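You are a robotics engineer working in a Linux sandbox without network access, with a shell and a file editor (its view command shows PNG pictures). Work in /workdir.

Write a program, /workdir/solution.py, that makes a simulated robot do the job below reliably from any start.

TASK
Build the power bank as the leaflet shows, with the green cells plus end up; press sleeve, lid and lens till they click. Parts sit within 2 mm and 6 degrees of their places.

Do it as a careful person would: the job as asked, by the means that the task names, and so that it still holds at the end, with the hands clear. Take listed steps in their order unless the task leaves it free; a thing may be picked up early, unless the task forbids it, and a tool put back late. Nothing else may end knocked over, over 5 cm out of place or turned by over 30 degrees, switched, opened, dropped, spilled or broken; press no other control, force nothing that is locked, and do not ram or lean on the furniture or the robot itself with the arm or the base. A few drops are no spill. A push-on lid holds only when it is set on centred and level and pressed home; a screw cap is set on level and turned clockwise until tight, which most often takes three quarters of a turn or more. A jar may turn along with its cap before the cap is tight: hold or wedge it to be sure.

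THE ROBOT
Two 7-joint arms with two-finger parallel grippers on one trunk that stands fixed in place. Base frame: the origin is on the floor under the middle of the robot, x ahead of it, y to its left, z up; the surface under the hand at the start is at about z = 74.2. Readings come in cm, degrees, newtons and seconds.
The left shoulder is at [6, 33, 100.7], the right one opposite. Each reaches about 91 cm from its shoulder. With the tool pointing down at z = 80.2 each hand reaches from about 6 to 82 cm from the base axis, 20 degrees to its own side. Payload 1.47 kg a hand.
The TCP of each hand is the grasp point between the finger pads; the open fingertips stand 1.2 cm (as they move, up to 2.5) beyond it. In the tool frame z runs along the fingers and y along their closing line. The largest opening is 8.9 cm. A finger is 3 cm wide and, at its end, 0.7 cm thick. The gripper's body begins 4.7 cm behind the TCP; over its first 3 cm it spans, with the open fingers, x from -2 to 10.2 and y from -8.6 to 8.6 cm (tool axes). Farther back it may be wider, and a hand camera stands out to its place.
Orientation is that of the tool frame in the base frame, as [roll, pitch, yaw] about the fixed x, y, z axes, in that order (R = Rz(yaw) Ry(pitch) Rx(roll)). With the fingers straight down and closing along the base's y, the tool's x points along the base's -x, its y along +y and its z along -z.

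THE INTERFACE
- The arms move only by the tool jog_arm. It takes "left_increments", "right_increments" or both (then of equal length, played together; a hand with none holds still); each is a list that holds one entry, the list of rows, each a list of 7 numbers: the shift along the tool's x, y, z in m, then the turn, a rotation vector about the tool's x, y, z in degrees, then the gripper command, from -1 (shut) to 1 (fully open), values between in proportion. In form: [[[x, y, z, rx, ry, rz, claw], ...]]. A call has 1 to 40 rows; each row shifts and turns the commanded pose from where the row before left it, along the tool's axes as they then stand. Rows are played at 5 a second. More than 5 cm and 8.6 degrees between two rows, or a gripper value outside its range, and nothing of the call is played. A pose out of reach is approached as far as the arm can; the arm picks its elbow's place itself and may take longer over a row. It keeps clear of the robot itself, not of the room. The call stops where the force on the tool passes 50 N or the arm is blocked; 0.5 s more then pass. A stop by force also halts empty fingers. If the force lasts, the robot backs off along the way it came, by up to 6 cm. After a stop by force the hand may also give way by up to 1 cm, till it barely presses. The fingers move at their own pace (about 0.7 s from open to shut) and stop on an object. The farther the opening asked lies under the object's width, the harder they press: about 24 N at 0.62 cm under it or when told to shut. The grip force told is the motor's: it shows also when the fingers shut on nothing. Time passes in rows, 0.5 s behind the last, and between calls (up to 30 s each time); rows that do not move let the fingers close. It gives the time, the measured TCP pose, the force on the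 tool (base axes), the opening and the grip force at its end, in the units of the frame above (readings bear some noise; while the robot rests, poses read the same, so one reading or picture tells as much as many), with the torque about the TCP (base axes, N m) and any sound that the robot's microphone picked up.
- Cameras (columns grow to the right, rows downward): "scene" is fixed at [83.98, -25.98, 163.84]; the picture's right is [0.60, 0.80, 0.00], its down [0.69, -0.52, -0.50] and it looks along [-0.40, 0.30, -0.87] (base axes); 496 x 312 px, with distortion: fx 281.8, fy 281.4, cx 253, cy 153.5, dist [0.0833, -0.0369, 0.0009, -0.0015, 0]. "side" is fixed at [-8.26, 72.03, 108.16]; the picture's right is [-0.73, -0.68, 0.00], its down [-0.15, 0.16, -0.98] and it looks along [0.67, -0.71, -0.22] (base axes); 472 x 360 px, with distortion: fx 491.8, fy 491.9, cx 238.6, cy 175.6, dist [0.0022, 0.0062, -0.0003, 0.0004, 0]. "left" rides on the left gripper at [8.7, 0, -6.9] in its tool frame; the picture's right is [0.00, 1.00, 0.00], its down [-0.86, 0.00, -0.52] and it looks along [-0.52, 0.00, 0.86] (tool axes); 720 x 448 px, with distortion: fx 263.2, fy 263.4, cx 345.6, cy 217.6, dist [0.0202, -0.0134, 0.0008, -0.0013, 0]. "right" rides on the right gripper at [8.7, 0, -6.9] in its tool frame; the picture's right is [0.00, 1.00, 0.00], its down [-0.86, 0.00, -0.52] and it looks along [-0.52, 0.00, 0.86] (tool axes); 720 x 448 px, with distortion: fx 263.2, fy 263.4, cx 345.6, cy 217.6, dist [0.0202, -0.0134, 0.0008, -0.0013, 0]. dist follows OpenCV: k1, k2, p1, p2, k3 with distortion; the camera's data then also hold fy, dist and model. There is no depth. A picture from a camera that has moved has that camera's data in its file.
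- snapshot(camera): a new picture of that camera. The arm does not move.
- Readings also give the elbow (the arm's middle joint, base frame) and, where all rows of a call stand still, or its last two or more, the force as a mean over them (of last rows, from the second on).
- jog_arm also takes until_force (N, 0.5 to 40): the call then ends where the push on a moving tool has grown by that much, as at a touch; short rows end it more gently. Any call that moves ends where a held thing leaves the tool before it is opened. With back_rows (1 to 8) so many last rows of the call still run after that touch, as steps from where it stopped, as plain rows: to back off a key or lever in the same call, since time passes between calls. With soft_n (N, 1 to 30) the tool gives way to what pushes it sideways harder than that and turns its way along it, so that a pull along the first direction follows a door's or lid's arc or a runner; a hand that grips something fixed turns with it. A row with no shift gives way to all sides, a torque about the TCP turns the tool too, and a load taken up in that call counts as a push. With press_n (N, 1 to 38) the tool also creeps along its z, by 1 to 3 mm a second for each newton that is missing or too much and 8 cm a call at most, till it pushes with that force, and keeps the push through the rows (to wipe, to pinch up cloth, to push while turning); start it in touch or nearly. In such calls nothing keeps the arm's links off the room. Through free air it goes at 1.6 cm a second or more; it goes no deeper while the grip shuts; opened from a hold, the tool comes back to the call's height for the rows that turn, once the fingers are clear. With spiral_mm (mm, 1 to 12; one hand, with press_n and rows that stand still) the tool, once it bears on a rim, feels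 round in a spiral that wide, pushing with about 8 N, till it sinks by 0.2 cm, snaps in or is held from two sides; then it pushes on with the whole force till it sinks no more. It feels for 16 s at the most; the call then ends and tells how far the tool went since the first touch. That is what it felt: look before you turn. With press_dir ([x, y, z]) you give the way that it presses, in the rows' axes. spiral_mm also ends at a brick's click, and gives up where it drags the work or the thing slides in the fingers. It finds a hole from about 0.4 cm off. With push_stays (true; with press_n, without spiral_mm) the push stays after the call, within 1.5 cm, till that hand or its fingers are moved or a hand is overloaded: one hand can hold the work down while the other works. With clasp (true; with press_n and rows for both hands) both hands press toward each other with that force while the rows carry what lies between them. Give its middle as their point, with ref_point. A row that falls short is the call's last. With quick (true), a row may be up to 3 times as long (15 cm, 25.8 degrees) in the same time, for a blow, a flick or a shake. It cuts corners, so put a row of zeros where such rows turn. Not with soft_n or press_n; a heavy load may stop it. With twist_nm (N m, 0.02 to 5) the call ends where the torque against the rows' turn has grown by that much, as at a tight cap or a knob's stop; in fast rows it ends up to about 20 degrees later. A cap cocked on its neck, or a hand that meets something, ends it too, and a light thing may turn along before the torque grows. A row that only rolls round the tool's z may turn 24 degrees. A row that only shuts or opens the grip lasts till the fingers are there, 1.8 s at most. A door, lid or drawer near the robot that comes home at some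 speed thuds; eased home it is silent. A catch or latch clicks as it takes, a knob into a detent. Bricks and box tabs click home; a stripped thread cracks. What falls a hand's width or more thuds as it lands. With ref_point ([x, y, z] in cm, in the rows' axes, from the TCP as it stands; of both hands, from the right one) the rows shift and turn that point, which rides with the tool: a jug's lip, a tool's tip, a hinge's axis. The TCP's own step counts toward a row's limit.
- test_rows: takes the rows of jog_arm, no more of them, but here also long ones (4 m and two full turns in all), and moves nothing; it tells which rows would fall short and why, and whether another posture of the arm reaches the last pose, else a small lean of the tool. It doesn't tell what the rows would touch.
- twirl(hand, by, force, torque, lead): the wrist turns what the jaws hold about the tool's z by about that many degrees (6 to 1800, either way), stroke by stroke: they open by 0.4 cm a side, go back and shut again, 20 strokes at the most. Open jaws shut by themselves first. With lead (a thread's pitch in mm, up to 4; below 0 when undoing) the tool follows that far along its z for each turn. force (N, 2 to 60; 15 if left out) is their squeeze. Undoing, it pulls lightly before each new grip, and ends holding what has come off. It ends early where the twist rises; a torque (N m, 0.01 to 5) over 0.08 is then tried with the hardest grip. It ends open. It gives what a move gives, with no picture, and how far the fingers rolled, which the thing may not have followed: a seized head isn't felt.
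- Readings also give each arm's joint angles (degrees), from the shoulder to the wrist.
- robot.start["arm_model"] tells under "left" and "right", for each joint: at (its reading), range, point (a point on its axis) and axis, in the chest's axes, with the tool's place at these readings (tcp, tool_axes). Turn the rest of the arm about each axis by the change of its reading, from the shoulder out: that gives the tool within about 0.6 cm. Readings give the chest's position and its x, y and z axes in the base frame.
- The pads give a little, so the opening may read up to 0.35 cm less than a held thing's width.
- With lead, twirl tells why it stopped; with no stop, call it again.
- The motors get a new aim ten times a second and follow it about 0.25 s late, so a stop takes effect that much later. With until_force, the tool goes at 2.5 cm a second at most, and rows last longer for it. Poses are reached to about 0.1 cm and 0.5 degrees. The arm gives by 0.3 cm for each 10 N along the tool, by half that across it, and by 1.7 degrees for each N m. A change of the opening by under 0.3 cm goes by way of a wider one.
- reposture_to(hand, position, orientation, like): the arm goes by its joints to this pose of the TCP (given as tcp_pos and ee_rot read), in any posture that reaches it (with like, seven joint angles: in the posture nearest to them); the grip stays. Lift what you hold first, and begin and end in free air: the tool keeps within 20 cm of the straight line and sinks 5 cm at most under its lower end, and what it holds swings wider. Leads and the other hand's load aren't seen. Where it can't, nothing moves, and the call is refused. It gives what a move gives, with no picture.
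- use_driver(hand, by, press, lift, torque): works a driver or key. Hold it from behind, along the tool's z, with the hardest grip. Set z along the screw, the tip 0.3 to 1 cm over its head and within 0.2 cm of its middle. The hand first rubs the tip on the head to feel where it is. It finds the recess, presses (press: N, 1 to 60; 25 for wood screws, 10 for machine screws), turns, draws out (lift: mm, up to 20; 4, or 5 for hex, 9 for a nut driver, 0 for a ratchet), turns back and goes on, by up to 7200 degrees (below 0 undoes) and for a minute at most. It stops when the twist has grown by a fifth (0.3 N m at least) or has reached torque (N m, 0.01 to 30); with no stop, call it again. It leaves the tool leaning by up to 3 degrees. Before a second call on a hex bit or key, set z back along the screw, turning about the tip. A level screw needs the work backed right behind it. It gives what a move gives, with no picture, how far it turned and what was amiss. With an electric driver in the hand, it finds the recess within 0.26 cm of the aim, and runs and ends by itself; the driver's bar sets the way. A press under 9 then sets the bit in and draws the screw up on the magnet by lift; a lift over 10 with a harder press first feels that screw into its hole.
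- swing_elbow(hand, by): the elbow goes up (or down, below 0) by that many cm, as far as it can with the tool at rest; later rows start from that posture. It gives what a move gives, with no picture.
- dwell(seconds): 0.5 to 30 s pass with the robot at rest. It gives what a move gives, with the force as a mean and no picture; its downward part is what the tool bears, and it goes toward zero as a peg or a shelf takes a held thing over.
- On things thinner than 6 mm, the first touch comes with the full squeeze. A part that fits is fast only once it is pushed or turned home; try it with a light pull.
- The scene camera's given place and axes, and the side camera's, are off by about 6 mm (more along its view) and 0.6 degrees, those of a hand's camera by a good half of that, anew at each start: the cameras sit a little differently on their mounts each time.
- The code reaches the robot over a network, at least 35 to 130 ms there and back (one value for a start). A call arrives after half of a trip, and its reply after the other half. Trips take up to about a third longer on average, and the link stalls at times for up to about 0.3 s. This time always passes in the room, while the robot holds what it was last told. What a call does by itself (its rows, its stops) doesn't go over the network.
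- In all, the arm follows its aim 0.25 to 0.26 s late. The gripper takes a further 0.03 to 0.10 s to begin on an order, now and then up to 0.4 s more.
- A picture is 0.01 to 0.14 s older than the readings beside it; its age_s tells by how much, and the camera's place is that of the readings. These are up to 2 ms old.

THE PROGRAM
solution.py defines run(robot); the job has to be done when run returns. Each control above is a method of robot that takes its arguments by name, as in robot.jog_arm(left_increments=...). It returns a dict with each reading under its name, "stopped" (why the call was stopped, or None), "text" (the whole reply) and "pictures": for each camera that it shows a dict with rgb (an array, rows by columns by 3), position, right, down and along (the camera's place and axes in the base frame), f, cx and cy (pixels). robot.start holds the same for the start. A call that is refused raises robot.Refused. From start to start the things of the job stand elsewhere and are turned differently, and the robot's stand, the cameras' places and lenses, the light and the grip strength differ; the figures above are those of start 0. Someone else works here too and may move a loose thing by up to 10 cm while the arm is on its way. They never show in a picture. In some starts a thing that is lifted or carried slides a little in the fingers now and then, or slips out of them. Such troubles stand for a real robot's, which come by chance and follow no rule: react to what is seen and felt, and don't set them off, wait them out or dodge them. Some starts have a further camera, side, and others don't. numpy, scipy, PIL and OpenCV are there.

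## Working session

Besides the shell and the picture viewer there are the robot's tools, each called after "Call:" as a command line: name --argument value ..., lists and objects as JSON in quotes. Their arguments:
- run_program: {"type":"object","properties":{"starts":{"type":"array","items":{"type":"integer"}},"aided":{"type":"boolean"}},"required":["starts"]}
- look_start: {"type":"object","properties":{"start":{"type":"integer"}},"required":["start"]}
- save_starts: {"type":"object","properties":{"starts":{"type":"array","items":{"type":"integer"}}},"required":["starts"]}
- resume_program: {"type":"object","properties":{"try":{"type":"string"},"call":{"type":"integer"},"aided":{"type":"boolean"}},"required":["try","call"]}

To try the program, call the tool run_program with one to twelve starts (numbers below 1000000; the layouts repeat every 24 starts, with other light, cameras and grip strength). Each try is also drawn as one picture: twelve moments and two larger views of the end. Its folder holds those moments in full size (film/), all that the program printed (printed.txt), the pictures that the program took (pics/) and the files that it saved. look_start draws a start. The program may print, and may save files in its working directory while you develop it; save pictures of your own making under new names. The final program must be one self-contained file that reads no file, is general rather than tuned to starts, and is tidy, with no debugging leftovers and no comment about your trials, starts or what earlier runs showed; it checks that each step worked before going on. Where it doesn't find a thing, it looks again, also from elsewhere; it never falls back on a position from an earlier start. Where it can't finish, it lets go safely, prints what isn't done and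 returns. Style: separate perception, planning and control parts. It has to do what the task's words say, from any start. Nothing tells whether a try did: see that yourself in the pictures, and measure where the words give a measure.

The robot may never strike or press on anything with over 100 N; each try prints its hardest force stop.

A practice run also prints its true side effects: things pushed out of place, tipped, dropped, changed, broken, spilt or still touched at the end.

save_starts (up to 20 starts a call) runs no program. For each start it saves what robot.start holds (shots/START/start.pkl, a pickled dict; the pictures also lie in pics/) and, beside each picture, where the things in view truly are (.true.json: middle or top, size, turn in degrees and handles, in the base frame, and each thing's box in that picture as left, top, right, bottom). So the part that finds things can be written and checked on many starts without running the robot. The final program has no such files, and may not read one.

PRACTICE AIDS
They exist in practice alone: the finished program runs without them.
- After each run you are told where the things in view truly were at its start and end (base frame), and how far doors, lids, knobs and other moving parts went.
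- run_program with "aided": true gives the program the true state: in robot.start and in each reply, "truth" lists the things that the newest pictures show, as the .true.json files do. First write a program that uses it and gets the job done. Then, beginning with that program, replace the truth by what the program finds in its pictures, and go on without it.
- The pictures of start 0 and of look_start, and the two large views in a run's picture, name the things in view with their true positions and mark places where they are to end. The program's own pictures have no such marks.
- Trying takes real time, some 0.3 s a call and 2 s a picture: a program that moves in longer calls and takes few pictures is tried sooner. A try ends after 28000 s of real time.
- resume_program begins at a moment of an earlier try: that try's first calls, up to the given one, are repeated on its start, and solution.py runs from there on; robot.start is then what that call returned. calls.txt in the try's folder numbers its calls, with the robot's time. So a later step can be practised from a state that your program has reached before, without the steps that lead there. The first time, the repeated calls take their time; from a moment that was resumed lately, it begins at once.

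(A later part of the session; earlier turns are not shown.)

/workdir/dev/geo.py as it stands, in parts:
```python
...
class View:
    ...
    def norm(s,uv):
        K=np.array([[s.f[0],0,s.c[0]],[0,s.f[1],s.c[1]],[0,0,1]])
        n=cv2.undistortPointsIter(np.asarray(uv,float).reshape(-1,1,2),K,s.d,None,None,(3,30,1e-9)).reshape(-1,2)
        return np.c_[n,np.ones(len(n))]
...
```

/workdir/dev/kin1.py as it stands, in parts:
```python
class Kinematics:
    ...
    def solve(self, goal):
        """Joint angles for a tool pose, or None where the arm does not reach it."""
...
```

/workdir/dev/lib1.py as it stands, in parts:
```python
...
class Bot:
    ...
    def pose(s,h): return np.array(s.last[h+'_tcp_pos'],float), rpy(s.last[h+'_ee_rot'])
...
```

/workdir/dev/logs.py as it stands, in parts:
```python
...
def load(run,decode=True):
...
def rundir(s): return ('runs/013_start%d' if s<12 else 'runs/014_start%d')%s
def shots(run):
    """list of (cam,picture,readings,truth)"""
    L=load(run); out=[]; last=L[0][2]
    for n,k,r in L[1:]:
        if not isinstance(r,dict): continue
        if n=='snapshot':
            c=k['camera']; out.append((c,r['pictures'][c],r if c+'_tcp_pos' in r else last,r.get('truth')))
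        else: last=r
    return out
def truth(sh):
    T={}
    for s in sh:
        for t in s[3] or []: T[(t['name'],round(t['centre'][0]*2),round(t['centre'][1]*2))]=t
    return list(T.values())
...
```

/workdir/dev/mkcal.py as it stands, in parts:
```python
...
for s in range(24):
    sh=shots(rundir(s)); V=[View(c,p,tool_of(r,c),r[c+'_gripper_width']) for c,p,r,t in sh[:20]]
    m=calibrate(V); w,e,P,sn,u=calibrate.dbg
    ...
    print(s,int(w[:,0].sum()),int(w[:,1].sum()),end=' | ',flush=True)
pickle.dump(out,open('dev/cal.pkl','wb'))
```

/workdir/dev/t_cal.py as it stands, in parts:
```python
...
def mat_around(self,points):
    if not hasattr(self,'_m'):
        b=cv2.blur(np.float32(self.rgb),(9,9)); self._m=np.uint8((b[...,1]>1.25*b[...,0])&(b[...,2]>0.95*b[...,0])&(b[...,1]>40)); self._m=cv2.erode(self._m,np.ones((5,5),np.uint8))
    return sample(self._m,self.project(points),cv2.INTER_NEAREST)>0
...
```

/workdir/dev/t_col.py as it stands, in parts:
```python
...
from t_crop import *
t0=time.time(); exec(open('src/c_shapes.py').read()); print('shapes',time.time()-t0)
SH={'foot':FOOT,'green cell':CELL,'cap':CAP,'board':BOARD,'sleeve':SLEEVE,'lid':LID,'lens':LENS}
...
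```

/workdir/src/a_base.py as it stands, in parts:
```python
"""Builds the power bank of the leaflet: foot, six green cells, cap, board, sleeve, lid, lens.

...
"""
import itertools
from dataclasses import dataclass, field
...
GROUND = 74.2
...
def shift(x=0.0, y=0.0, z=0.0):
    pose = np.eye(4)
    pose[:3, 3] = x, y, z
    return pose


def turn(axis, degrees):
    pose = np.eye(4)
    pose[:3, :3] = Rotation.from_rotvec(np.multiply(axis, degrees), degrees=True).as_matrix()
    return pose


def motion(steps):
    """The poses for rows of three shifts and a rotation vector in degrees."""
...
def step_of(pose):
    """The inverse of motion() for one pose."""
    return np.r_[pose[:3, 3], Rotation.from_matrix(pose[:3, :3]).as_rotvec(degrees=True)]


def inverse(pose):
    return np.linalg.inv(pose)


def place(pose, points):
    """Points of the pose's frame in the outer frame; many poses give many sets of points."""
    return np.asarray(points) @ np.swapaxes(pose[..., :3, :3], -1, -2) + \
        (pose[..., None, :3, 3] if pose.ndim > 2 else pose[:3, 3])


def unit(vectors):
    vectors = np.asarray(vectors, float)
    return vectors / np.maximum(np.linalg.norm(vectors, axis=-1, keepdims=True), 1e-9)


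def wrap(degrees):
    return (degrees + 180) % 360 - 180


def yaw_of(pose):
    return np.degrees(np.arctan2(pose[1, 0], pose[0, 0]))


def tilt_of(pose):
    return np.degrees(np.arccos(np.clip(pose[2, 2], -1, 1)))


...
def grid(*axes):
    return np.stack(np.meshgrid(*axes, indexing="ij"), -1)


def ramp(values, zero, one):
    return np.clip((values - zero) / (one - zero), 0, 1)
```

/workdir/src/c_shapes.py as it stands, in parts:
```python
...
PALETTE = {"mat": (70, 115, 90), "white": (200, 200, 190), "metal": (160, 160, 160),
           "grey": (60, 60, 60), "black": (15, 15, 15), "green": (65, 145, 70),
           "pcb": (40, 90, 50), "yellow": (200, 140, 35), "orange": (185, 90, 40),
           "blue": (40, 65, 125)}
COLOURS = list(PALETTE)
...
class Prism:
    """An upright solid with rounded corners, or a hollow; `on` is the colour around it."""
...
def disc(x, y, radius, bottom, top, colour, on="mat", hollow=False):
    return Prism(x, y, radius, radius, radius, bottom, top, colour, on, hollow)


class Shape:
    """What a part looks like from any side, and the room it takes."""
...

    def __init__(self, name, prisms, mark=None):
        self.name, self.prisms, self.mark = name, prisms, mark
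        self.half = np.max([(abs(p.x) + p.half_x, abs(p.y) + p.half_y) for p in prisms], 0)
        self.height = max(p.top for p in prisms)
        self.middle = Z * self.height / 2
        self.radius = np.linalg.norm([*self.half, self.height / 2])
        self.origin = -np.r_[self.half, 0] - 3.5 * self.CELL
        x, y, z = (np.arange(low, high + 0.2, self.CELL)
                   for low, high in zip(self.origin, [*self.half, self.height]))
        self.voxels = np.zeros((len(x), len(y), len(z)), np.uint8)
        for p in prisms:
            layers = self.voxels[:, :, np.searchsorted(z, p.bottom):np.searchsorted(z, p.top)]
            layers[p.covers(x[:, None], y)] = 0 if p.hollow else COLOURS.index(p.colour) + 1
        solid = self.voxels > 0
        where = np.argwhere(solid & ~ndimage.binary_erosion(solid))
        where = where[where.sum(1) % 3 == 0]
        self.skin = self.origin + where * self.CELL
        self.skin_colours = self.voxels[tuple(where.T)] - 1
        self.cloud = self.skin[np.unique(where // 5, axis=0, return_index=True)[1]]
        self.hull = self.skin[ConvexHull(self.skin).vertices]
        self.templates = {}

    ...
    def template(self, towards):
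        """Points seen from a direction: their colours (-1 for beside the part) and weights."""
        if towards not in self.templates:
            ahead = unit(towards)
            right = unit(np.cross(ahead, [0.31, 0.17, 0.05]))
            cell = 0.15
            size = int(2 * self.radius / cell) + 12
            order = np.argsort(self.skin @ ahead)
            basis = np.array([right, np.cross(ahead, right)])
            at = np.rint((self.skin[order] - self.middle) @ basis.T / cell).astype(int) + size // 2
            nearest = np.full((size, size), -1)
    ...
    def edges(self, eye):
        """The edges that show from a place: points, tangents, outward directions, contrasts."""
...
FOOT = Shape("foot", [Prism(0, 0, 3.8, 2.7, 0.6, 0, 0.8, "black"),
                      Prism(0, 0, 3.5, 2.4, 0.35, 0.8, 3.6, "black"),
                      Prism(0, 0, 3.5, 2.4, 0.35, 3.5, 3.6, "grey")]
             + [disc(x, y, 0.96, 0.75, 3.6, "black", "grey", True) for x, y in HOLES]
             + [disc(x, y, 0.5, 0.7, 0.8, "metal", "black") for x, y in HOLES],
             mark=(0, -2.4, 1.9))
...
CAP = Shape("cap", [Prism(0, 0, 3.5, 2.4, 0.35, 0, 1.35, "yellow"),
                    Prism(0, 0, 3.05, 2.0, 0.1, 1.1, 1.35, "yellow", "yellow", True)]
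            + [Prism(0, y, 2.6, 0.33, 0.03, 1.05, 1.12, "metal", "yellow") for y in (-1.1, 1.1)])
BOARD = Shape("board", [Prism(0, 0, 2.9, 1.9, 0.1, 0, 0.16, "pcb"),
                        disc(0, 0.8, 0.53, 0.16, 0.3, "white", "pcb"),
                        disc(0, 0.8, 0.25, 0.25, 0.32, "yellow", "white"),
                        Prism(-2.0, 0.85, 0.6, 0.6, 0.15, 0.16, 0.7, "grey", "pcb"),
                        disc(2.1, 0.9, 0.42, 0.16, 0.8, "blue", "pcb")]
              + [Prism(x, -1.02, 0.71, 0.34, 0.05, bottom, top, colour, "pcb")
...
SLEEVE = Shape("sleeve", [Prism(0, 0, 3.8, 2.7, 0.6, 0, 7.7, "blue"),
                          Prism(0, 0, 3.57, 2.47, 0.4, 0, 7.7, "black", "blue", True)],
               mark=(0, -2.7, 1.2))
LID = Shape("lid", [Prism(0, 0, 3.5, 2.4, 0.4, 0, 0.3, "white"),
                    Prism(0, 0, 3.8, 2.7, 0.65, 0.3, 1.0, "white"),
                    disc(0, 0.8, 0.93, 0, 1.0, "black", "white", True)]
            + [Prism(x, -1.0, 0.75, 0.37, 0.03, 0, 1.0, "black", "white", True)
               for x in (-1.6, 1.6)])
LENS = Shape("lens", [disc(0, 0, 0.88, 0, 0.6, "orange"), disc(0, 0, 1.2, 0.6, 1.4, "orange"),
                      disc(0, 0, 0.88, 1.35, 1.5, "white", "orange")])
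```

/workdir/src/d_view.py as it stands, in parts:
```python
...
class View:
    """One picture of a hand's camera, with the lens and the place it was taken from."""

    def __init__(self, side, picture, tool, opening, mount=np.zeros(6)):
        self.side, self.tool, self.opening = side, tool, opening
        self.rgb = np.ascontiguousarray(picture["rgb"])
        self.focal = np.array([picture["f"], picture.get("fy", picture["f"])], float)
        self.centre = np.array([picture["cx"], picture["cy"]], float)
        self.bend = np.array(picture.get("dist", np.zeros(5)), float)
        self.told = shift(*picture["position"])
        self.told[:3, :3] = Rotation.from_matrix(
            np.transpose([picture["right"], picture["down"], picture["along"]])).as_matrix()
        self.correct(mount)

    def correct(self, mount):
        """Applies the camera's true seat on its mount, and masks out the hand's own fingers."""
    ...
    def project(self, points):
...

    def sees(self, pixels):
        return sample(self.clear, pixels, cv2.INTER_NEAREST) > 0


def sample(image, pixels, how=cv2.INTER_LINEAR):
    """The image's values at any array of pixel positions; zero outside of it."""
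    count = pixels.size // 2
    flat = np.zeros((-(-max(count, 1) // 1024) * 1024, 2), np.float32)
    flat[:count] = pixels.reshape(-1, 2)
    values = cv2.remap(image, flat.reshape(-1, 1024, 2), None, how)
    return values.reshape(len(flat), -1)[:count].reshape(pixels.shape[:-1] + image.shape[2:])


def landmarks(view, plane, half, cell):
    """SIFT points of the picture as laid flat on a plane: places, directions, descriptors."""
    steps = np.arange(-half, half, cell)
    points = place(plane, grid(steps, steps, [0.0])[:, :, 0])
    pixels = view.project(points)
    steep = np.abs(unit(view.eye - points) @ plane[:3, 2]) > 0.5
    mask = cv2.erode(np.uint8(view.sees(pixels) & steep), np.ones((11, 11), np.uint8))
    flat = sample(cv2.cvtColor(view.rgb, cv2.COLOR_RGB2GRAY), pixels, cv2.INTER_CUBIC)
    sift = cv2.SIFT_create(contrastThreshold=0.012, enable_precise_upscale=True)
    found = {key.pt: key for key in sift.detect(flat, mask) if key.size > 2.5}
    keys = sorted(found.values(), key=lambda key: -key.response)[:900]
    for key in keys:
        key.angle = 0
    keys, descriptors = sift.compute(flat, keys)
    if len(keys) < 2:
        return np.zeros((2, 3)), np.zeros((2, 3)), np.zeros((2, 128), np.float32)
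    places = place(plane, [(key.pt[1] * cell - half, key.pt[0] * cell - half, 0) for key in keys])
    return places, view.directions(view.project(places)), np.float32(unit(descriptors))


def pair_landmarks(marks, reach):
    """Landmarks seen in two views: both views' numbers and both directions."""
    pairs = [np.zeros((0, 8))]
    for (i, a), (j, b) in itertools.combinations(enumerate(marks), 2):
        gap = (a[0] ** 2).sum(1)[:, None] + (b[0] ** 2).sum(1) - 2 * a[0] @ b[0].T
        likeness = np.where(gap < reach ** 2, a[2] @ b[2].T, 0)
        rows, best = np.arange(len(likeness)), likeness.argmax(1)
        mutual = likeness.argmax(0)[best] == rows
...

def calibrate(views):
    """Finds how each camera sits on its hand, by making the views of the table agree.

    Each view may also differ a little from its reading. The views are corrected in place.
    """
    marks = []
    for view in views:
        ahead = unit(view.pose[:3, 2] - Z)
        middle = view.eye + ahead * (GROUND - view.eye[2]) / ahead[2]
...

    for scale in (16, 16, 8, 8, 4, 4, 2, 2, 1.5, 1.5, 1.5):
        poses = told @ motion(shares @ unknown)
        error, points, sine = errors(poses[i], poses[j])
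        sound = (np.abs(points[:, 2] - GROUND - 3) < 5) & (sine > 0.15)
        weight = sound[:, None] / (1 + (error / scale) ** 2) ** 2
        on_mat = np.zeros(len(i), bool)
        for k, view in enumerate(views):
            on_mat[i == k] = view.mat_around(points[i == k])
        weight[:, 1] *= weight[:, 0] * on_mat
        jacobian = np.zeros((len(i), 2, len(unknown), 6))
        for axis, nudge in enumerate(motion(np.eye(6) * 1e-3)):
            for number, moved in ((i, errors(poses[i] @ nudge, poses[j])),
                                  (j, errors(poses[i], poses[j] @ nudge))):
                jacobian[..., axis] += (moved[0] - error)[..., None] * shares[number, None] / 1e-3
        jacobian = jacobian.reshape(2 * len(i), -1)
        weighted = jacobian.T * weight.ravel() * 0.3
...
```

```bash
cd /workdir && python3 - <<'E'
s=open('src/c_shapes.py').read()
s=s.replace('''    def __init__(self, name, prisms, mark=None):
        self.name, self.prisms, self.mark = name, prisms, mark
''','''    def __init__(self, name, prisms, mark=None):
        self.name, self.prisms, self.mark = name, prisms, mark
        self.colour = COLOURS.index(prisms[0].colour)
        self.round = all(p.x == p.y == 0 and p.corner == p.half_x for p in prisms)
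''')
s=s.replace('"""Points seen from a direction: their colours (-1 for beside the part) and weights."""\n','"""Points seen from a direction, and their colours (-1 for those beside the part)."""\n        towards = tuple(np.rint(4 * unit(towards)).astype(int))\n')
s+='''RACK_HOLES = [(x, y) for x in (-7.2, -2.4, 2.4, 7.2) for y in (-2.4, 2.4)]
RACK = Shape("rack", [Prism(0, 0, 9.5, 4.6, 0.1, 0, 2.3, "white")]
             + [disc(x, y, 1.0, 0.5, 2.3, "grey", "white", True) for x, y in RACK_HOLES])


def resting(shape, attitude, lift=0.0):
    """The pose in which a shape lies on the mat in that attitude, its middle over the origin."""
    turned = attitude @ shift(*-shape.middle)
    return shift(z=GROUND + lift - place(turned, shape.hull)[:, 2].min()) @ turned


UPRIGHT, ON_SIDE, ON_END, OVERTURNED = np.eye(4), turn(X, 90), turn(Y, 90), turn(X, 180)
RESTS = {
    CELL: [(UPRIGHT, 0), (UPRIGHT, 0.5), (ON_END, -0.1), (turn(Y, 62), -0.1)],
    FOOT: [(UPRIGHT, 0)],
    CAP: [(UPRIGHT, 0)],
    BOARD: [(UPRIGHT, 0), (UPRIGHT, 0.6), (UPRIGHT, 1.2)],
    SLEEVE: [(UPRIGHT, 0), (ON_SIDE, 0), (ON_END, 0)],
    LID: [(UPRIGHT, 0)],
    LENS: [(UPRIGHT, 0)],
    RACK: [(UPRIGHT, 0)],
}

'''
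open('src/c_shapes.py','w').write(s)

s=open('src/d_view.py').read()
s=s.replace('''    def sees(self, pixels):
        return sample(self.clear, pixels, cv2.INTER_NEAREST) > 0
''','''    def sees(self, pixels):
        return sample(self.clear, pixels, cv2.INTER_NEAREST) > 0

    def mat_colour(self):
        """The colour of the mat in this picture, and the share of the picture it fills."""
        pixels = np.float32(self.rgb[::4, ::4])[self.clear[::4, ::4] > 0] + 1
        red, green, blue = pixels.T
        mat = (green > 1.2 * red) & (green > 0.9 * blue) & (blue > 0.9 * red) & (green > 35)
        return (np.median(pixels[mat], 0) if mat.any() else PALETTE["mat"]), mat.mean()

    def develop(self, gain):
        """Evens out the camera's cast and rates each pixel, 0 to 100, for each of the colours."""
        self.gain = np.float32(gain)
        image = cv2.GaussianBlur(self.rgb * self.gain, (0, 0), 0.7) + 8
        red, blue = np.log(image[..., 0] / image[..., 1]), np.log(image[..., 2] / image[..., 1])
        light = np.log(image[..., 1] / 123)
        blown = ramp(self.rgb.min(-1).astype(np.float32), 200, 235)
        plain = np.maximum(ramp(np.hypot(red + 0.07, blue + 0.07), 0.3, 0.17), blown)
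        warm = ramp(red - blue, 0.14, 0.32) * ramp(red, -0.22, -0.06) * ramp(blue, -0.05, -0.18)
        reddish = ramp(red + 0.65 * blue, -0.15, -0.08)
        bluish = ramp(blue, -0.02, 0.14) * ramp(red, -0.08, -0.2) * (1 - blown)
        dark = plain * ramp(light, -0.05, -0.35)
        rates = {
            "mat": ramp(np.hypot((red + 0.44) / 1.6, blue + 0.23), 0.1, 0.06)
            * ramp(light, -0.9, -0.6) * ramp(light, 0.6, 0.45),
            "white": plain * ramp(light, -0.15, 0.15),
            "metal": plain * ramp(light, -0.6, -0.2),
            "grey": dark,
            "black": np.maximum(dark, ramp(light, -1.0, -1.5) * (1 - bluish)),
            "green": ramp(blue, -0.29, -0.41) * ramp(red, -0.25, -0.42),
            "pcb": ramp(blue, -0.22, -0.32) * ramp(red, -0.2, -0.35),
            "yellow": warm * (1 - reddish),
            "orange": warm * reddish,
            "blue": bluish}
        self.rates = np.stack([np.uint8(100 * rates[colour]) for colour in COLOURS], -1)

    def lookup(self, points):
        """Row and column of the points' pixels; those outside land on the masked border."""
        pixels = np.rint(self.project(points)).astype(np.int32)
        rows, columns = self.clear.shape
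        return np.clip(pixels[..., 1], 0, rows - 1), np.clip(pixels[..., 0], 0, columns - 1)

    def without(self, clouds):
        """This view with some convex things masked out."""
        view = copy.copy(self)
        view.clear = self.clear.copy()
        for cloud in clouds:
            hull = cv2.convexHull(np.int32(self.project(cloud)))
            cv2.fillConvexPoly(view.clear, hull, 0)
            cv2.polylines(view.clear, [hull], True, 0, 3)
        return view
''')
s=s.replace('''    def __init__(self, side, picture, tool, opening, mount=np.zeros(6)):''','''    def __init__(self, side, picture, tool, opening, mount=(0,) * 6):''')
s=s.replace('''        self.correct(mount)

''','''        self.gain = self.rates = None
        self.correct(mount)

''',1)
s=s.replace("on_mat[i == k] = view.mat_around(points[i == k])","""around = points[i == k, None] + 0.6 * np.array([X, Y, -X, -Y])
            on_mat[i == k] = view.rates[view.lookup(around)][..., 0].min(-1) > 50""")
s=s.replace('''def calibrate(views):''','''def balance(views):
    """Finds each camera's gains, from the mat's colour, and develops the views with them."""
    gains = {}
    for side in {view.side for view in views}:
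        own = [view for view in views if view.side == side]
        colours = sorted((view.mat_colour() for view in own), key=lambda found: -found[1])
        gains[side] = PALETTE["mat"] / np.median([colour for colour, _ in colours[:7]], 0)
        for view in own:
            view.develop(gains[side])
    return gains


def calibrate(views):''')
open('src/d_view.py','w').write(s)
s=open('src/a_base.py').read().replace("import itertools","import copy\nimport itertools"); open('src/a_base.py','w').write(s)
E
cat > src/e_fit.py <<'E'

# ======================================================================================
# Perception: poses
# ======================================================================================

FREE = (0.4, 0.4, 0.4, 8, 8, 8)
LEVEL = (0.4, 0.4, 0.03, 0.4, 0.4, 8)


def nudged(shape, pose, steps, axes=np.eye(4)):
    """The pose moved by small steps along the given axes, turning about the part's middle."""
    pivot = axes.copy()
    pivot[:3, 3] = place(pose, shape.middle)
    return pivot @ motion(steps) @ (inverse(pivot) @ pose)


def best_views(shape, pose, views, count):
    """The nearest views that show most of the part."""
    corners = place(pose, shape.cloud[::len(shape.cloud) // 40])
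    worth = [view.clear[view.lookup(corners)].mean() ** 2
             / np.linalg.norm(view.eye - corners.mean(0)) ** 2 for view in views]
    return [views[k] for k in np.argsort(worth)[::-1][:count] if worth[k] > 5e-5]


def likeness(shape, poses, views):
    """How well the views bear out each of some like poses, from -1 to 1, and the share seen."""
    total, seen, most = np.zeros(len(poses)), np.zeros(len(poses)), 1e-9
    for view in views:
        sight = place(inverse(poses[0]), view.eye) - shape.middle
        points, colours = shape.template(sight)
        rows, columns = view.lookup(place(poses, points))
        rates = view.rates[rows, columns, np.where(colours < 0, shape.colour, colours)] / 50 - 1
        weight = 1 / (np.linalg.norm(sight) ** 2 * len(points))
        clear = view.clear[rows, columns]
        total += weight * (clear * rates) @ np.where(colours < 0, -1, 1)
        seen += weight * clear.sum(1)
        most += weight * len(points)
    return total / (seen + 0.03 * most), seen / most


def match_colours(shape, pose, views, spread, axes=np.eye(4), rounds=9):
    """Draws poses round the given one, ever closer round those whose colours match best."""
    random = np.random.default_rng(0)
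    mean, scatter = np.zeros(6), np.diag(np.square(spread, dtype=float))
    for _ in range(rounds):
        steps = np.r_[[mean], random.multivariate_normal(mean, scatter, 130, method="cholesky")]
        score = likeness(shape, nudged(shape, pose, steps, axes), views)[0]
        elite = steps[np.argsort(0.004 * ((steps / spread) ** 2).sum(1) - score)[:18]]
        scatter = 0.7 * (elite - mean).T @ (elite - mean) / len(elite) + 0.2 * scatter
        mean = elite.mean(0)
    return nudged(shape, pose, mean, axes)


def edge_offsets(shape, pose, view, reach):
    """The shape's edge points, their normals in the picture, and how far off the edges lie."""
    eye = place(inverse(pose), view.eye)
    points, tangents, outward, contrast, trust = shape.edges(eye)
    pixels, ahead, outside = (view.project(place(pose, points + 0.02 * way))
                              for way in (0, tangents, outward))
    along = (ahead - pixels) / 0.02
    normals = unit(along[:, ::-1] * [1, -1])
    normals *= np.sign(((outside - pixels) * normals).sum(1))[:, None]
    steps = np.arange(-reach - 1.5, reach + 1.6, 0.5)
    lines = pixels[:, None] + steps[:, None] * normals[:, None]
    image = np.float32(view.rgb)
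    profile = sum(sample(image, lines + side * unit(along)[:, None]) for side in (-1, 0, 1)) / 3
    profile = np.einsum("nsc,nc->ns", profile * view.gain, contrast)
    slope = ndimage.gaussian_filter1d(-profile, 1.4, axis=1, order=1, mode="nearest") * 2
    before, here, after = slope[:, 1:-3], slope[:, 2:-2], slope[:, 3:-1]
    peaks = np.where((here > before) & (here >= after), here, 0)
    peak = (np.sqrt(np.maximum(peaks, 0)) * np.exp(-(steps[2:-2] / reach) ** 2)).argmax(1)
    a, b, c = (values[np.arange(len(peak)), peak] for values in (before, peaks, after))
    offsets = steps[2:-2][peak] + 0.25 * np.clip((c - a) / np.maximum(2 * b - a - c, 1e-6), -1, 1)
    clear = view.sees(lines[:, [1, len(steps) // 2, -2]]).all(1)
    length = np.minimum(np.linalg.norm(along, axis=1) / 12, 1)
    return points, normals, offsets, ramp(b, 1.5, 10) * clear * trust * length, clear * trust


def match_edges(shape, pose, views, spread, axes=np.eye(4), expected=None):
    """Moves the pose till its edges lie on those of the pictures.

    `spread` tells how far it may stray from the expected pose. Also returns the share of
    the edges in view that were found.
    """
    expected = pose if expected is None else expected
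    pivot = axes.copy()
    pivot[:3, 3] = place(expected, shape.middle)
    step = step_of(inverse(pivot) @ pose @ inverse(expected) @ pivot)
    stiffness, found = np.asarray(spread, float) ** -2, 0.0
    for reach, scale in ((4, 2.5), (3, 1.5), (2.5, 1.0), (2, 0.7), (2, 0.7)):
        poses = nudged(shape, expected, step + np.r_[[np.zeros(6)], np.eye(6) * 0.01], axes)
        normal, pull, hits, shown = np.diag(stiffness), -stiffness * step, 0, 1e-9
        for view in views:
            points, normals, offsets, weight, clear = edge_offsets(shape, poses[0], view, reach)
            pixels = view.project(place(poses, points))
            jacobian = ((pixels[1:] - pixels[0]) * normals).sum(-1) / 0.01
            hits += (clear * (weight > 0) * (np.abs(offsets) < 1.2)).sum()
            shown += clear.sum()
            weight = weight / (1 + (offsets / scale) ** 2) ** 1.5 * 0.6
            normal += (jacobian * weight) @ jacobian.T
            pull += jacobian @ (weight * offsets)
        step, found = step + np.linalg.solve(normal, pull), hits / shown
    return nudged(shape, expected, step, axes), found


class Volume:
    """For each small cell over the table, the share of the views that show each colour there."""

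    CELL = 1 / 3

    def __init__(self, views, low, high):
        self.axes = [np.arange(a, b, self.CELL) for a, b in zip(low, high)] + \
            [np.arange(GROUND, GROUND + 8.2, self.CELL)]
        self.origin = np.array([axis[0] for axis in self.axes])
        points = grid(*self.axes)
        sums = np.zeros(points.shape[:3] + (len(COLOURS),), np.uint16)
        self.count = np.zeros(points.shape[:3], np.uint8)
        for view in views:
            near = tuple(slice(*np.searchsorted(axis, [at - 32, at + 32]))
                         for axis, at in zip(self.axes[:2], view.eye))
            rows, columns = view.lookup(points[near])
            clear = view.clear[rows, columns] & \
                (((points[near][..., :1, :2] - view.eye[:2]) ** 2).sum(-1) < 32 ** 2)
            sums[near] += view.rates[rows, columns] * clear[..., None]
            self.count[near] += clear
        self.share = np.ascontiguousarray(
            np.transpose(sums / np.float32(100 * np.maximum(self.count, 1.5))[..., None],
                         (3, 2, 0, 1)))

    def candidates(self, shape, number):
        """The poses at which the shape, in one of its rests, matches the colours best."""
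        pad = int(shape.radius / self.CELL) + 4
        size = self.share.shape[2:]
        planes, poses = {}, []
        best, which = np.full(size, -9, np.float32), np.zeros(size, int)
        for attitude, lift in RESTS[shape]:
            rest = resting(shape, attitude, lift)
            points, colours = shape.template(rest[2, :3])
            plumb = shape.round and abs(rest[2, 2]) > 0.99
            for yaw in range(0, 1 if plumb else 360, 10):
                poses.append(turn(Z, yaw) @ rest)
                cells = np.rint((place(poses[-1], points) - Z * GROUND) / self.CELL).astype(int)
                score = np.zeros(size, np.float32)
                for (x, y, z), colour in zip(cells, colours):
                    key = colour, min(max(z, 0), self.share.shape[1] - 1)
                    if key not in planes:
                        share = self.share[shape.colour if colour < 0 else colour, key[1]]
                        planes[key] = np.pad(1 - share if colour < 0 else share, pad)
                    score += planes[key][pad + x:pad + x + size[0], pad + y:pad + y + size[1]]
                score /= len(points)
                which[score > best] = len(poses) - 1
                best = np.maximum(best, score)
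        peaks = np.argwhere(best == ndimage.maximum_filter(best, 7))
        peaks = peaks[np.argsort(-best[tuple(peaks.T)])[:number]]
        return [shift(*(self.origin[:2] + peak * self.CELL)) @ poses[which[tuple(peak)]]
                for peak in peaks if best[tuple(peak)] > 0.4]

E
cat > dev/env.py <<'E'
import sys,time,pickle,glob; sys.path.insert(0,'dev')
from logs import *
exec(''.join(open(f).read() for f in sorted(glob.glob('src/[a-z]_*.py'))))
np.set_printoptions(precision=2,suppress=True,linewidth=170)
SH={'foot':FOOT,'green cell':CELL,'cap':CAP,'board':BOARD,'sleeve':SLEEVE,'lid':LID,'lens':LENS,'cell rack':RACK}
def tool_of(r,c):
    T=shift(*r[c+'_tcp_pos']); T[:3,:3]=Rotation.from_euler('xyz',r[c+'_ee_rot'],degrees=True).as_matrix(); return T
def views(s):
    CAL=pickle.load(open('dev/cal.pkl','rb'))
    sh=shots(rundir(s)); V=[View(c,p,tool_of(r,c),r[c+'_gripper_width'],m) for (c,p,r,t),m in zip(sh,CAL[s])]
    g=balance(V[:20])
    for v in V[20:]: v.develop(g[v.side])
    return V,truth(sh)
def crop(v,P,half,n=200):
    d=unit(P-v.eye); a=unit(np.cross(d,Z+1e-3*X)); b=np.cross(d,a); st=np.linspace(-half,half,n); g=grid(st,st)
    return sample(v.rgb,v.project(P+g[...,1:]*a+g[...,:1]*b),cv2.INTER_CUBIC)
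def overlay(v,shape,pose,n=360,half=None):
    c=v.project(place(pose,shape.middle)); r=(half or shape.radius*1.15)*v.focal[0]/max(((place(pose,shape.middle)-v.eye)@v.pose[:3,2]),1)*1.1
    k=n/(2*r); st=(np.arange(n)-n/2)/k; g=grid(st,st)[...,::-1]+c
    im=np.clip(sample(np.float32(v.rgb),g,cv2.INTER_CUBIC)*v.gain*1.15,0,255); im[~v.sees(g)]*=[1,.6,.6]; im=np.ascontiguousarray(np.uint8(im))
    pts,nr,off,w,cl=edge_offsets(shape,pose,v,2); px=v.project(place(pose,pts))
    for p,a,o,ww in zip(px,nr,off,w):
        q=(p-c)*k+n/2; cv2.circle(im,(int(round(q[0])),int(round(q[1]))),1,(255,0,255) if ww>0.2 else (0,0,255),-1)
    return np.ascontiguousarray(im[::-1,::-1])
def err(shape,pose,T):
    c=place(pose,shape.middle); key=[k for k in SH if SH[k] is shape][0]
    C=[t for t in T if key in t['name']]
    if not C: return None
    t=min(C,key=lambda t:np.linalg.norm(c-t['centre']))
    return t,c-t['centre'],0 if shape.round else wrap(yaw_of(pose)-t['yaw']),tilt_of(pose)-t['tilt']
E
cat > dev/t_seed.py <<'E'
exec(open('dev/env.py').read())
for s in map(int,sys.argv[1:]):
    V,T=views(s); t0=time.time(); vol=Volume(V[:20],(26,-50),(90,54)); print('== start',s,'vol %.1f'%(time.time()-t0))
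    for n,sh in SH.items():
        t0=time.time(); C=vol.candidates(sh,12 if sh is CELL else 3); t1=time.time()
        out=[]
        for P in C:
            vs=best_views(sh,P,V[:20],6); P2=match_colours(sh,P,vs,FREE); sc=likeness(sh,P2[None],vs)[0][0]
            P3,f=match_edges(sh,P2,vs,FREE); e=err(sh,P3,T); e2=err(sh,P2,T); sc3=likeness(sh,P3[None],vs)[0][0]
            out.append('%.2f %.2f %.2f'%(sc,sc3,f)+(' (%.2f)%s y%.0f t%.1f'%(np.linalg.norm(e2[1]),e[1],e[2],e[3]) if np.linalg.norm(e[1])<2 else ' X'))
        print(n,'%.1f %.1f'%(t1-t0,time.time()-t1),' | '.join(out))
E
python3 dev/t_seed.py 6 22
```

```text
== start 6 vol 1.8
foot 0.2 1.1 0.86 0.87 0.72 (0.11)[ 0.04 -0.03 -0.04] y-180 t0.2 | 0.48 0.44 0.06 X | 0.42 0.41 0.10 X
green cell 0.2 1.5 0.02 0.01 0.05 X | 0.05 0.05 0.08 X | 0.02 0.06 0.07 X | 0.02 0.03 0.07 X | 0.03 0.02 0.10 X | 0.02 0.02 0.10 X | 0.03 0.03 0.07 X | 0.03 0.05 0.05 X | 0.03 0.05 0.05 X | 0.03 0.05 0.04 X | 0.02 0.03 0.08 X | 0.01 0.00 0.12 X
cap 0.1 0.7 0.89 0.86 0.64 (0.08)[-0.02 -0.05 -0.19] y1 t0.7 | -0.09 -0.10 0.13 X | -0.11 -0.11 0.08 X
board 0.4 0.6 0.37 0.36 0.64 (0.08)[ 0.01 -0.03  0.02] y0 t0.2 | 0.17 0.15 0.14 X | 0.13 0.12 0.14 X
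sleeve 0.3 0.8 0.72 0.69 0.33 (0.42)[ 0.06 -0.02  0.21] y-95 t89.7 | 0.01 0.05 0.15 X | -0.17 -0.17 0.08 X
lid 0.1 0.6 0.45 0.41 0.12 X | 0.61 0.58 0.26 X | 0.45 0.45 0.18 X
lens 0.0 0.4 0.90 0.88 0.76 (0.12)[-0.02 -0.    0.2 ] y0 t1.9 | 0.49 0.46 0.21 X | 0.54 0.49 0.25 X
cell rack 0.2 1.5 0.72 0.70 0.27 X | 0.72 0.71 0.26 X | 0.64 0.63 0.24 X
== start 22 vol 1.7
foot 0.2 1.1 0.89 0.87 0.81 (0.11)[ 0.06 -0.04 -0.01] y-0 t0.5 | 0.34 0.32 0.14 X | 0.34 0.33 0.15 X
green cell 0.2 1.5 0.81 0.78 0.53 (0.17)[ 0.13  0.02 -0.31] y0 t0.1 | 0.87 0.83 0.77 (0.24)[-0.06 -0.   -0.08] y0 t56.7 | 0.64 0.64 0.54 (1.24)[-0.07  1.06  0.52] y0 t-1.6 | 0.39 0.40 0.18 X | 0.06 0.06 0.04 X | 0.04 0.07 0.04 X | 0.06 0.07 0.06 X | 0.07 0.07 0.07 X | 0.00 0.00 0.11 X | -0.00 -0.01 0.09 X | -0.00 -0.02 0.09 X | -0.00 -0.02 0.08 X
cap 0.1 0.6 0.88 0.85 0.60 (0.04)[-0.   -0.02 -0.12] y-0 t1.1 | -0.09 -0.09 0.16 X | -0.10 -0.10 0.08 X
board 0.4 0.7 0.59 0.53 0.62 (0.18)[ 0.13 -0.12 -0.06] y-0 t-1.6 | 0.11 0.10 0.21 X | -0.00 0.00 0.18 X
sleeve 0.3 0.6 -0.44 -0.45 0.13 X | -0.49 -0.53 0.22 X | -0.52 -0.51 0.15 X
lid 0.1 0.6 0.90 0.84 0.90 (0.40)[ 0.06 -0.01  0.06] y0 t0.5 | 0.62 0.57 0.30 X | 0.48 0.47 0.24 X
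lens 0.0 0.3 0.61 0.54 0.19 X | 0.47 0.44 0.14 X | 0.53 0.52 0.09 X
cell rack 0.2 1.5 0.71 0.66 0.89 (0.39)[ 0.02 -0.03  0.1 ] y-180 t0.1 | 0.69 0.68 0.29 X | 0.71 0.68 0.28 X
```

```bash
cd /workdir; ls; ls src dev; wc -l src/*; cat src/a_base.py src/b_hand.py
```

```text
dev
pics
runs
shots
solution.py
src
start0
dev:
ba.py
ba2.py
cal.pkl
collect.py
cols.pkl
env.py
geo.py
gmeas.py
kin0.py
kin1.py
lib0.py
lib1.py
logs.py
m.png
m2.png
m3.png
mkcal.py
mont.py
orth.py
rec.py
rep.py
show.py
summ.py
summ.txt
t_avg.py
t_cal.py
t_col.py
t_crop.py
t_crop2.py
t_seed.py

src:
a_base.py
b_hand.py
c_shapes.py
d_view.py
e_fit.py
  100 src/a_base.py
   47 src/b_hand.py
  218 src/c_shapes.py
  221 src/d_view.py
  157 src/e_fit.py
  743 total
"""Builds the power bank of the leaflet: foot, six green cells, cap, board, sleeve, lid, lens.

The file has five parts: geometry, the shapes of the things, perception, planning and control.
Lengths are in cm and angles in degrees. A pose is a 4 x 4 matrix, in the base frame unless
its name says otherwise. A part's own frame lies in the middle of its underside, with x along
its long side and its front towards -y.
"""
import copy
import itertools
from dataclasses import dataclass, field

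import cv2
import numpy as np
from scipy import ndimage
from scipy.spatial import ConvexHull
from scipy.spatial.transform import Rotation

# ======================================================================================
# Geometry
# ======================================================================================

GROUND = 74.2
X, Y, Z = np.eye(3)


def shift(x=0.0, y=0.0, z=0.0):
    pose = np.eye(4)
    pose[:3, 3] = x, y, z
    return pose


def turn(axis, degrees):
    pose = np.eye(4)
    pose[:3, :3] = Rotation.from_rotvec(np.multiply(axis, degrees), degrees=True).as_matrix()
    return pose


def motion(steps):
    """The poses for rows of three shifts and a rotation vector in degrees."""
    steps = np.asarray(steps, float)
    poses = np.zeros(steps.shape[:-1] + (4, 4))
    poses[..., :3, :3] = Rotation.from_rotvec(steps[..., 3:], degrees=True).as_matrix()
    poses[..., :3, 3] = steps[..., :3]
    poses[..., 3, 3] = 1
    return poses


def step_of(pose):
    """The inverse of motion() for one pose."""
    return np.r_[pose[:3, 3], Rotation.from_matrix(pose[:3, :3]).as_rotvec(degrees=True)]


def inverse(pose):
    return np.linalg.inv(pose)


def place(pose, points):
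    """Points of the pose's frame in the outer frame; many poses give many sets of points."""
    return np.asarray(points) @ np.swapaxes(pose[..., :3, :3], -1, -2) + \
        (pose[..., None, :3, 3] if pose.ndim > 2 else pose[:3, 3])


def unit(vectors):
    vectors = np.asarray(vectors, float)
    return vectors / np.maximum(np.linalg.norm(vectors, axis=-1, keepdims=True), 1e-9)


def wrap(degrees):
    return (degrees + 180) % 360 - 180


def yaw_of(pose):
    return np.degrees(np.arctan2(pose[1, 0], pose[0, 0]))


def tilt_of(pose):
    return np.degrees(np.arccos(np.clip(pose[2, 2], -1, 1)))


def apart(a, b):
    """The distance of two poses as seen from above."""
    return float(np.linalg.norm(a[:2, 3] - b[:2, 3]))


def standing(x, y, z, yaw=0.0):
    return shift(x, y, z) @ turn(Z, yaw)


def pointing_down(x, y, z, yaw, pitch=0.0, roll=0.0):
    """A tool pose. At yaw 0 the camera is on the robot's side; pitch lowers the camera."""
    return standing(x, y, z, yaw) @ turn(Y, -pitch) @ turn(X, roll) @ np.diag([-1.0, 1, -1, 1])


def grid(*axes):
    return np.stack(np.meshgrid(*axes, indexing="ij"), -1)


def ramp(values, zero, one):
    return np.clip((values - zero) / (one - zero), 0, 1)


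# ======================================================================================
# Shapes
# ======================================================================================

WIDE = 8.9
PAD = 1.5


def fingertip(opening):
    """How far the fingertips stand beyond the TCP: they swing on links as they open."""
    return np.sqrt(5.5 ** 2 - (opening / 2 - 0.885) ** 2) - 3.0


def block(near, far, spacing):
    """Points on the skin of a solid between two rectangles (x0, x1, y0, y1, z)."""
    near, far = np.array(near, float), np.array(far, float)
    spans = [max(r[1] - r[0] for r in (near, far)), max(r[3] - r[2] for r in (near, far)),
             np.abs(far - near).max()]
    shares = grid(*(np.linspace(0, 1, int(np.ceil(span / spacing)) + 1) for span in spans))
    shares = shares[((shares == 0) | (shares == 1)).any(-1)]
    r = near + shares[:, 2:] * (far - near)
    return np.c_[r[:, 0] + shares[:, 0] * (r[:, 1] - r[:, 0]),
                 r[:, 2] + shares[:, 1] * (r[:, 3] - r[:, 2]), r[:, 4]]


def finger_pieces(opening):
    """Both fingers with their links, as convex clouds of points in the tool frame."""
    y, tip = opening / 2, fingertip(opening)
    out, back = 5.5 + 0.37 * opening, -3.6 - 0.33 * opening
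    one = [block((-PAD, PAD, y, y + 0.7, tip), (-PAD, PAD, y, y + 0.8, tip - 4.6), 0.5),
           block((-0.9, 0.9, y + 0.7, y + 1.4, tip - 0.9),
                 (-0.9, 0.9, y + 0.7, y + 1.4, tip - 4.6), 0.7),
           block((-1.45, 1.45, y + 0.2, y + 1.7, tip - 4.0),
                 (-1.45, 1.45, min(y, 3.0), out, back), 0.9),
           block((-0.8, 0.8, 4.0, out, back), (-0.8, 0.8, 4.0, 5.5, back - 3), 1.0)]
    return one + [piece * [1, -1, 1] for piece in one]


PALM = block((-2.0, 2.6, -4.6, 4.6, -4.4), (-2.3, 3.1, -5.4, 5.4, -6.0), 1.0)
HAND_BACK = np.vstack([
    block((-2.3, 3.1, -5.4, 5.4, -6.0), (-3.8, 3.9, -4.8, 4.8, -17.0), 1.3),
    block((-5.7, -3.2, -1.8, 1.8, -7.7), (-5.7, -3.2, -1.8, 1.8, -12.5), 1.0),
    block((7.4, 11.2, -1.6, 1.6, -6.0), (7.4, 11.2, -1.6, 1.6, -10.0), 1.0),
    block((7.0, 8.5, -0.6, 0.6, -8.2), (3.5, 4.5, -0.6, 0.6, -11.5), 1.0),
    block((-5.0, 5.0, -5.0, 5.0, -17.0), (-9.0, 9.0, -9.0, 9.0, -27.0), 2.5)])
```

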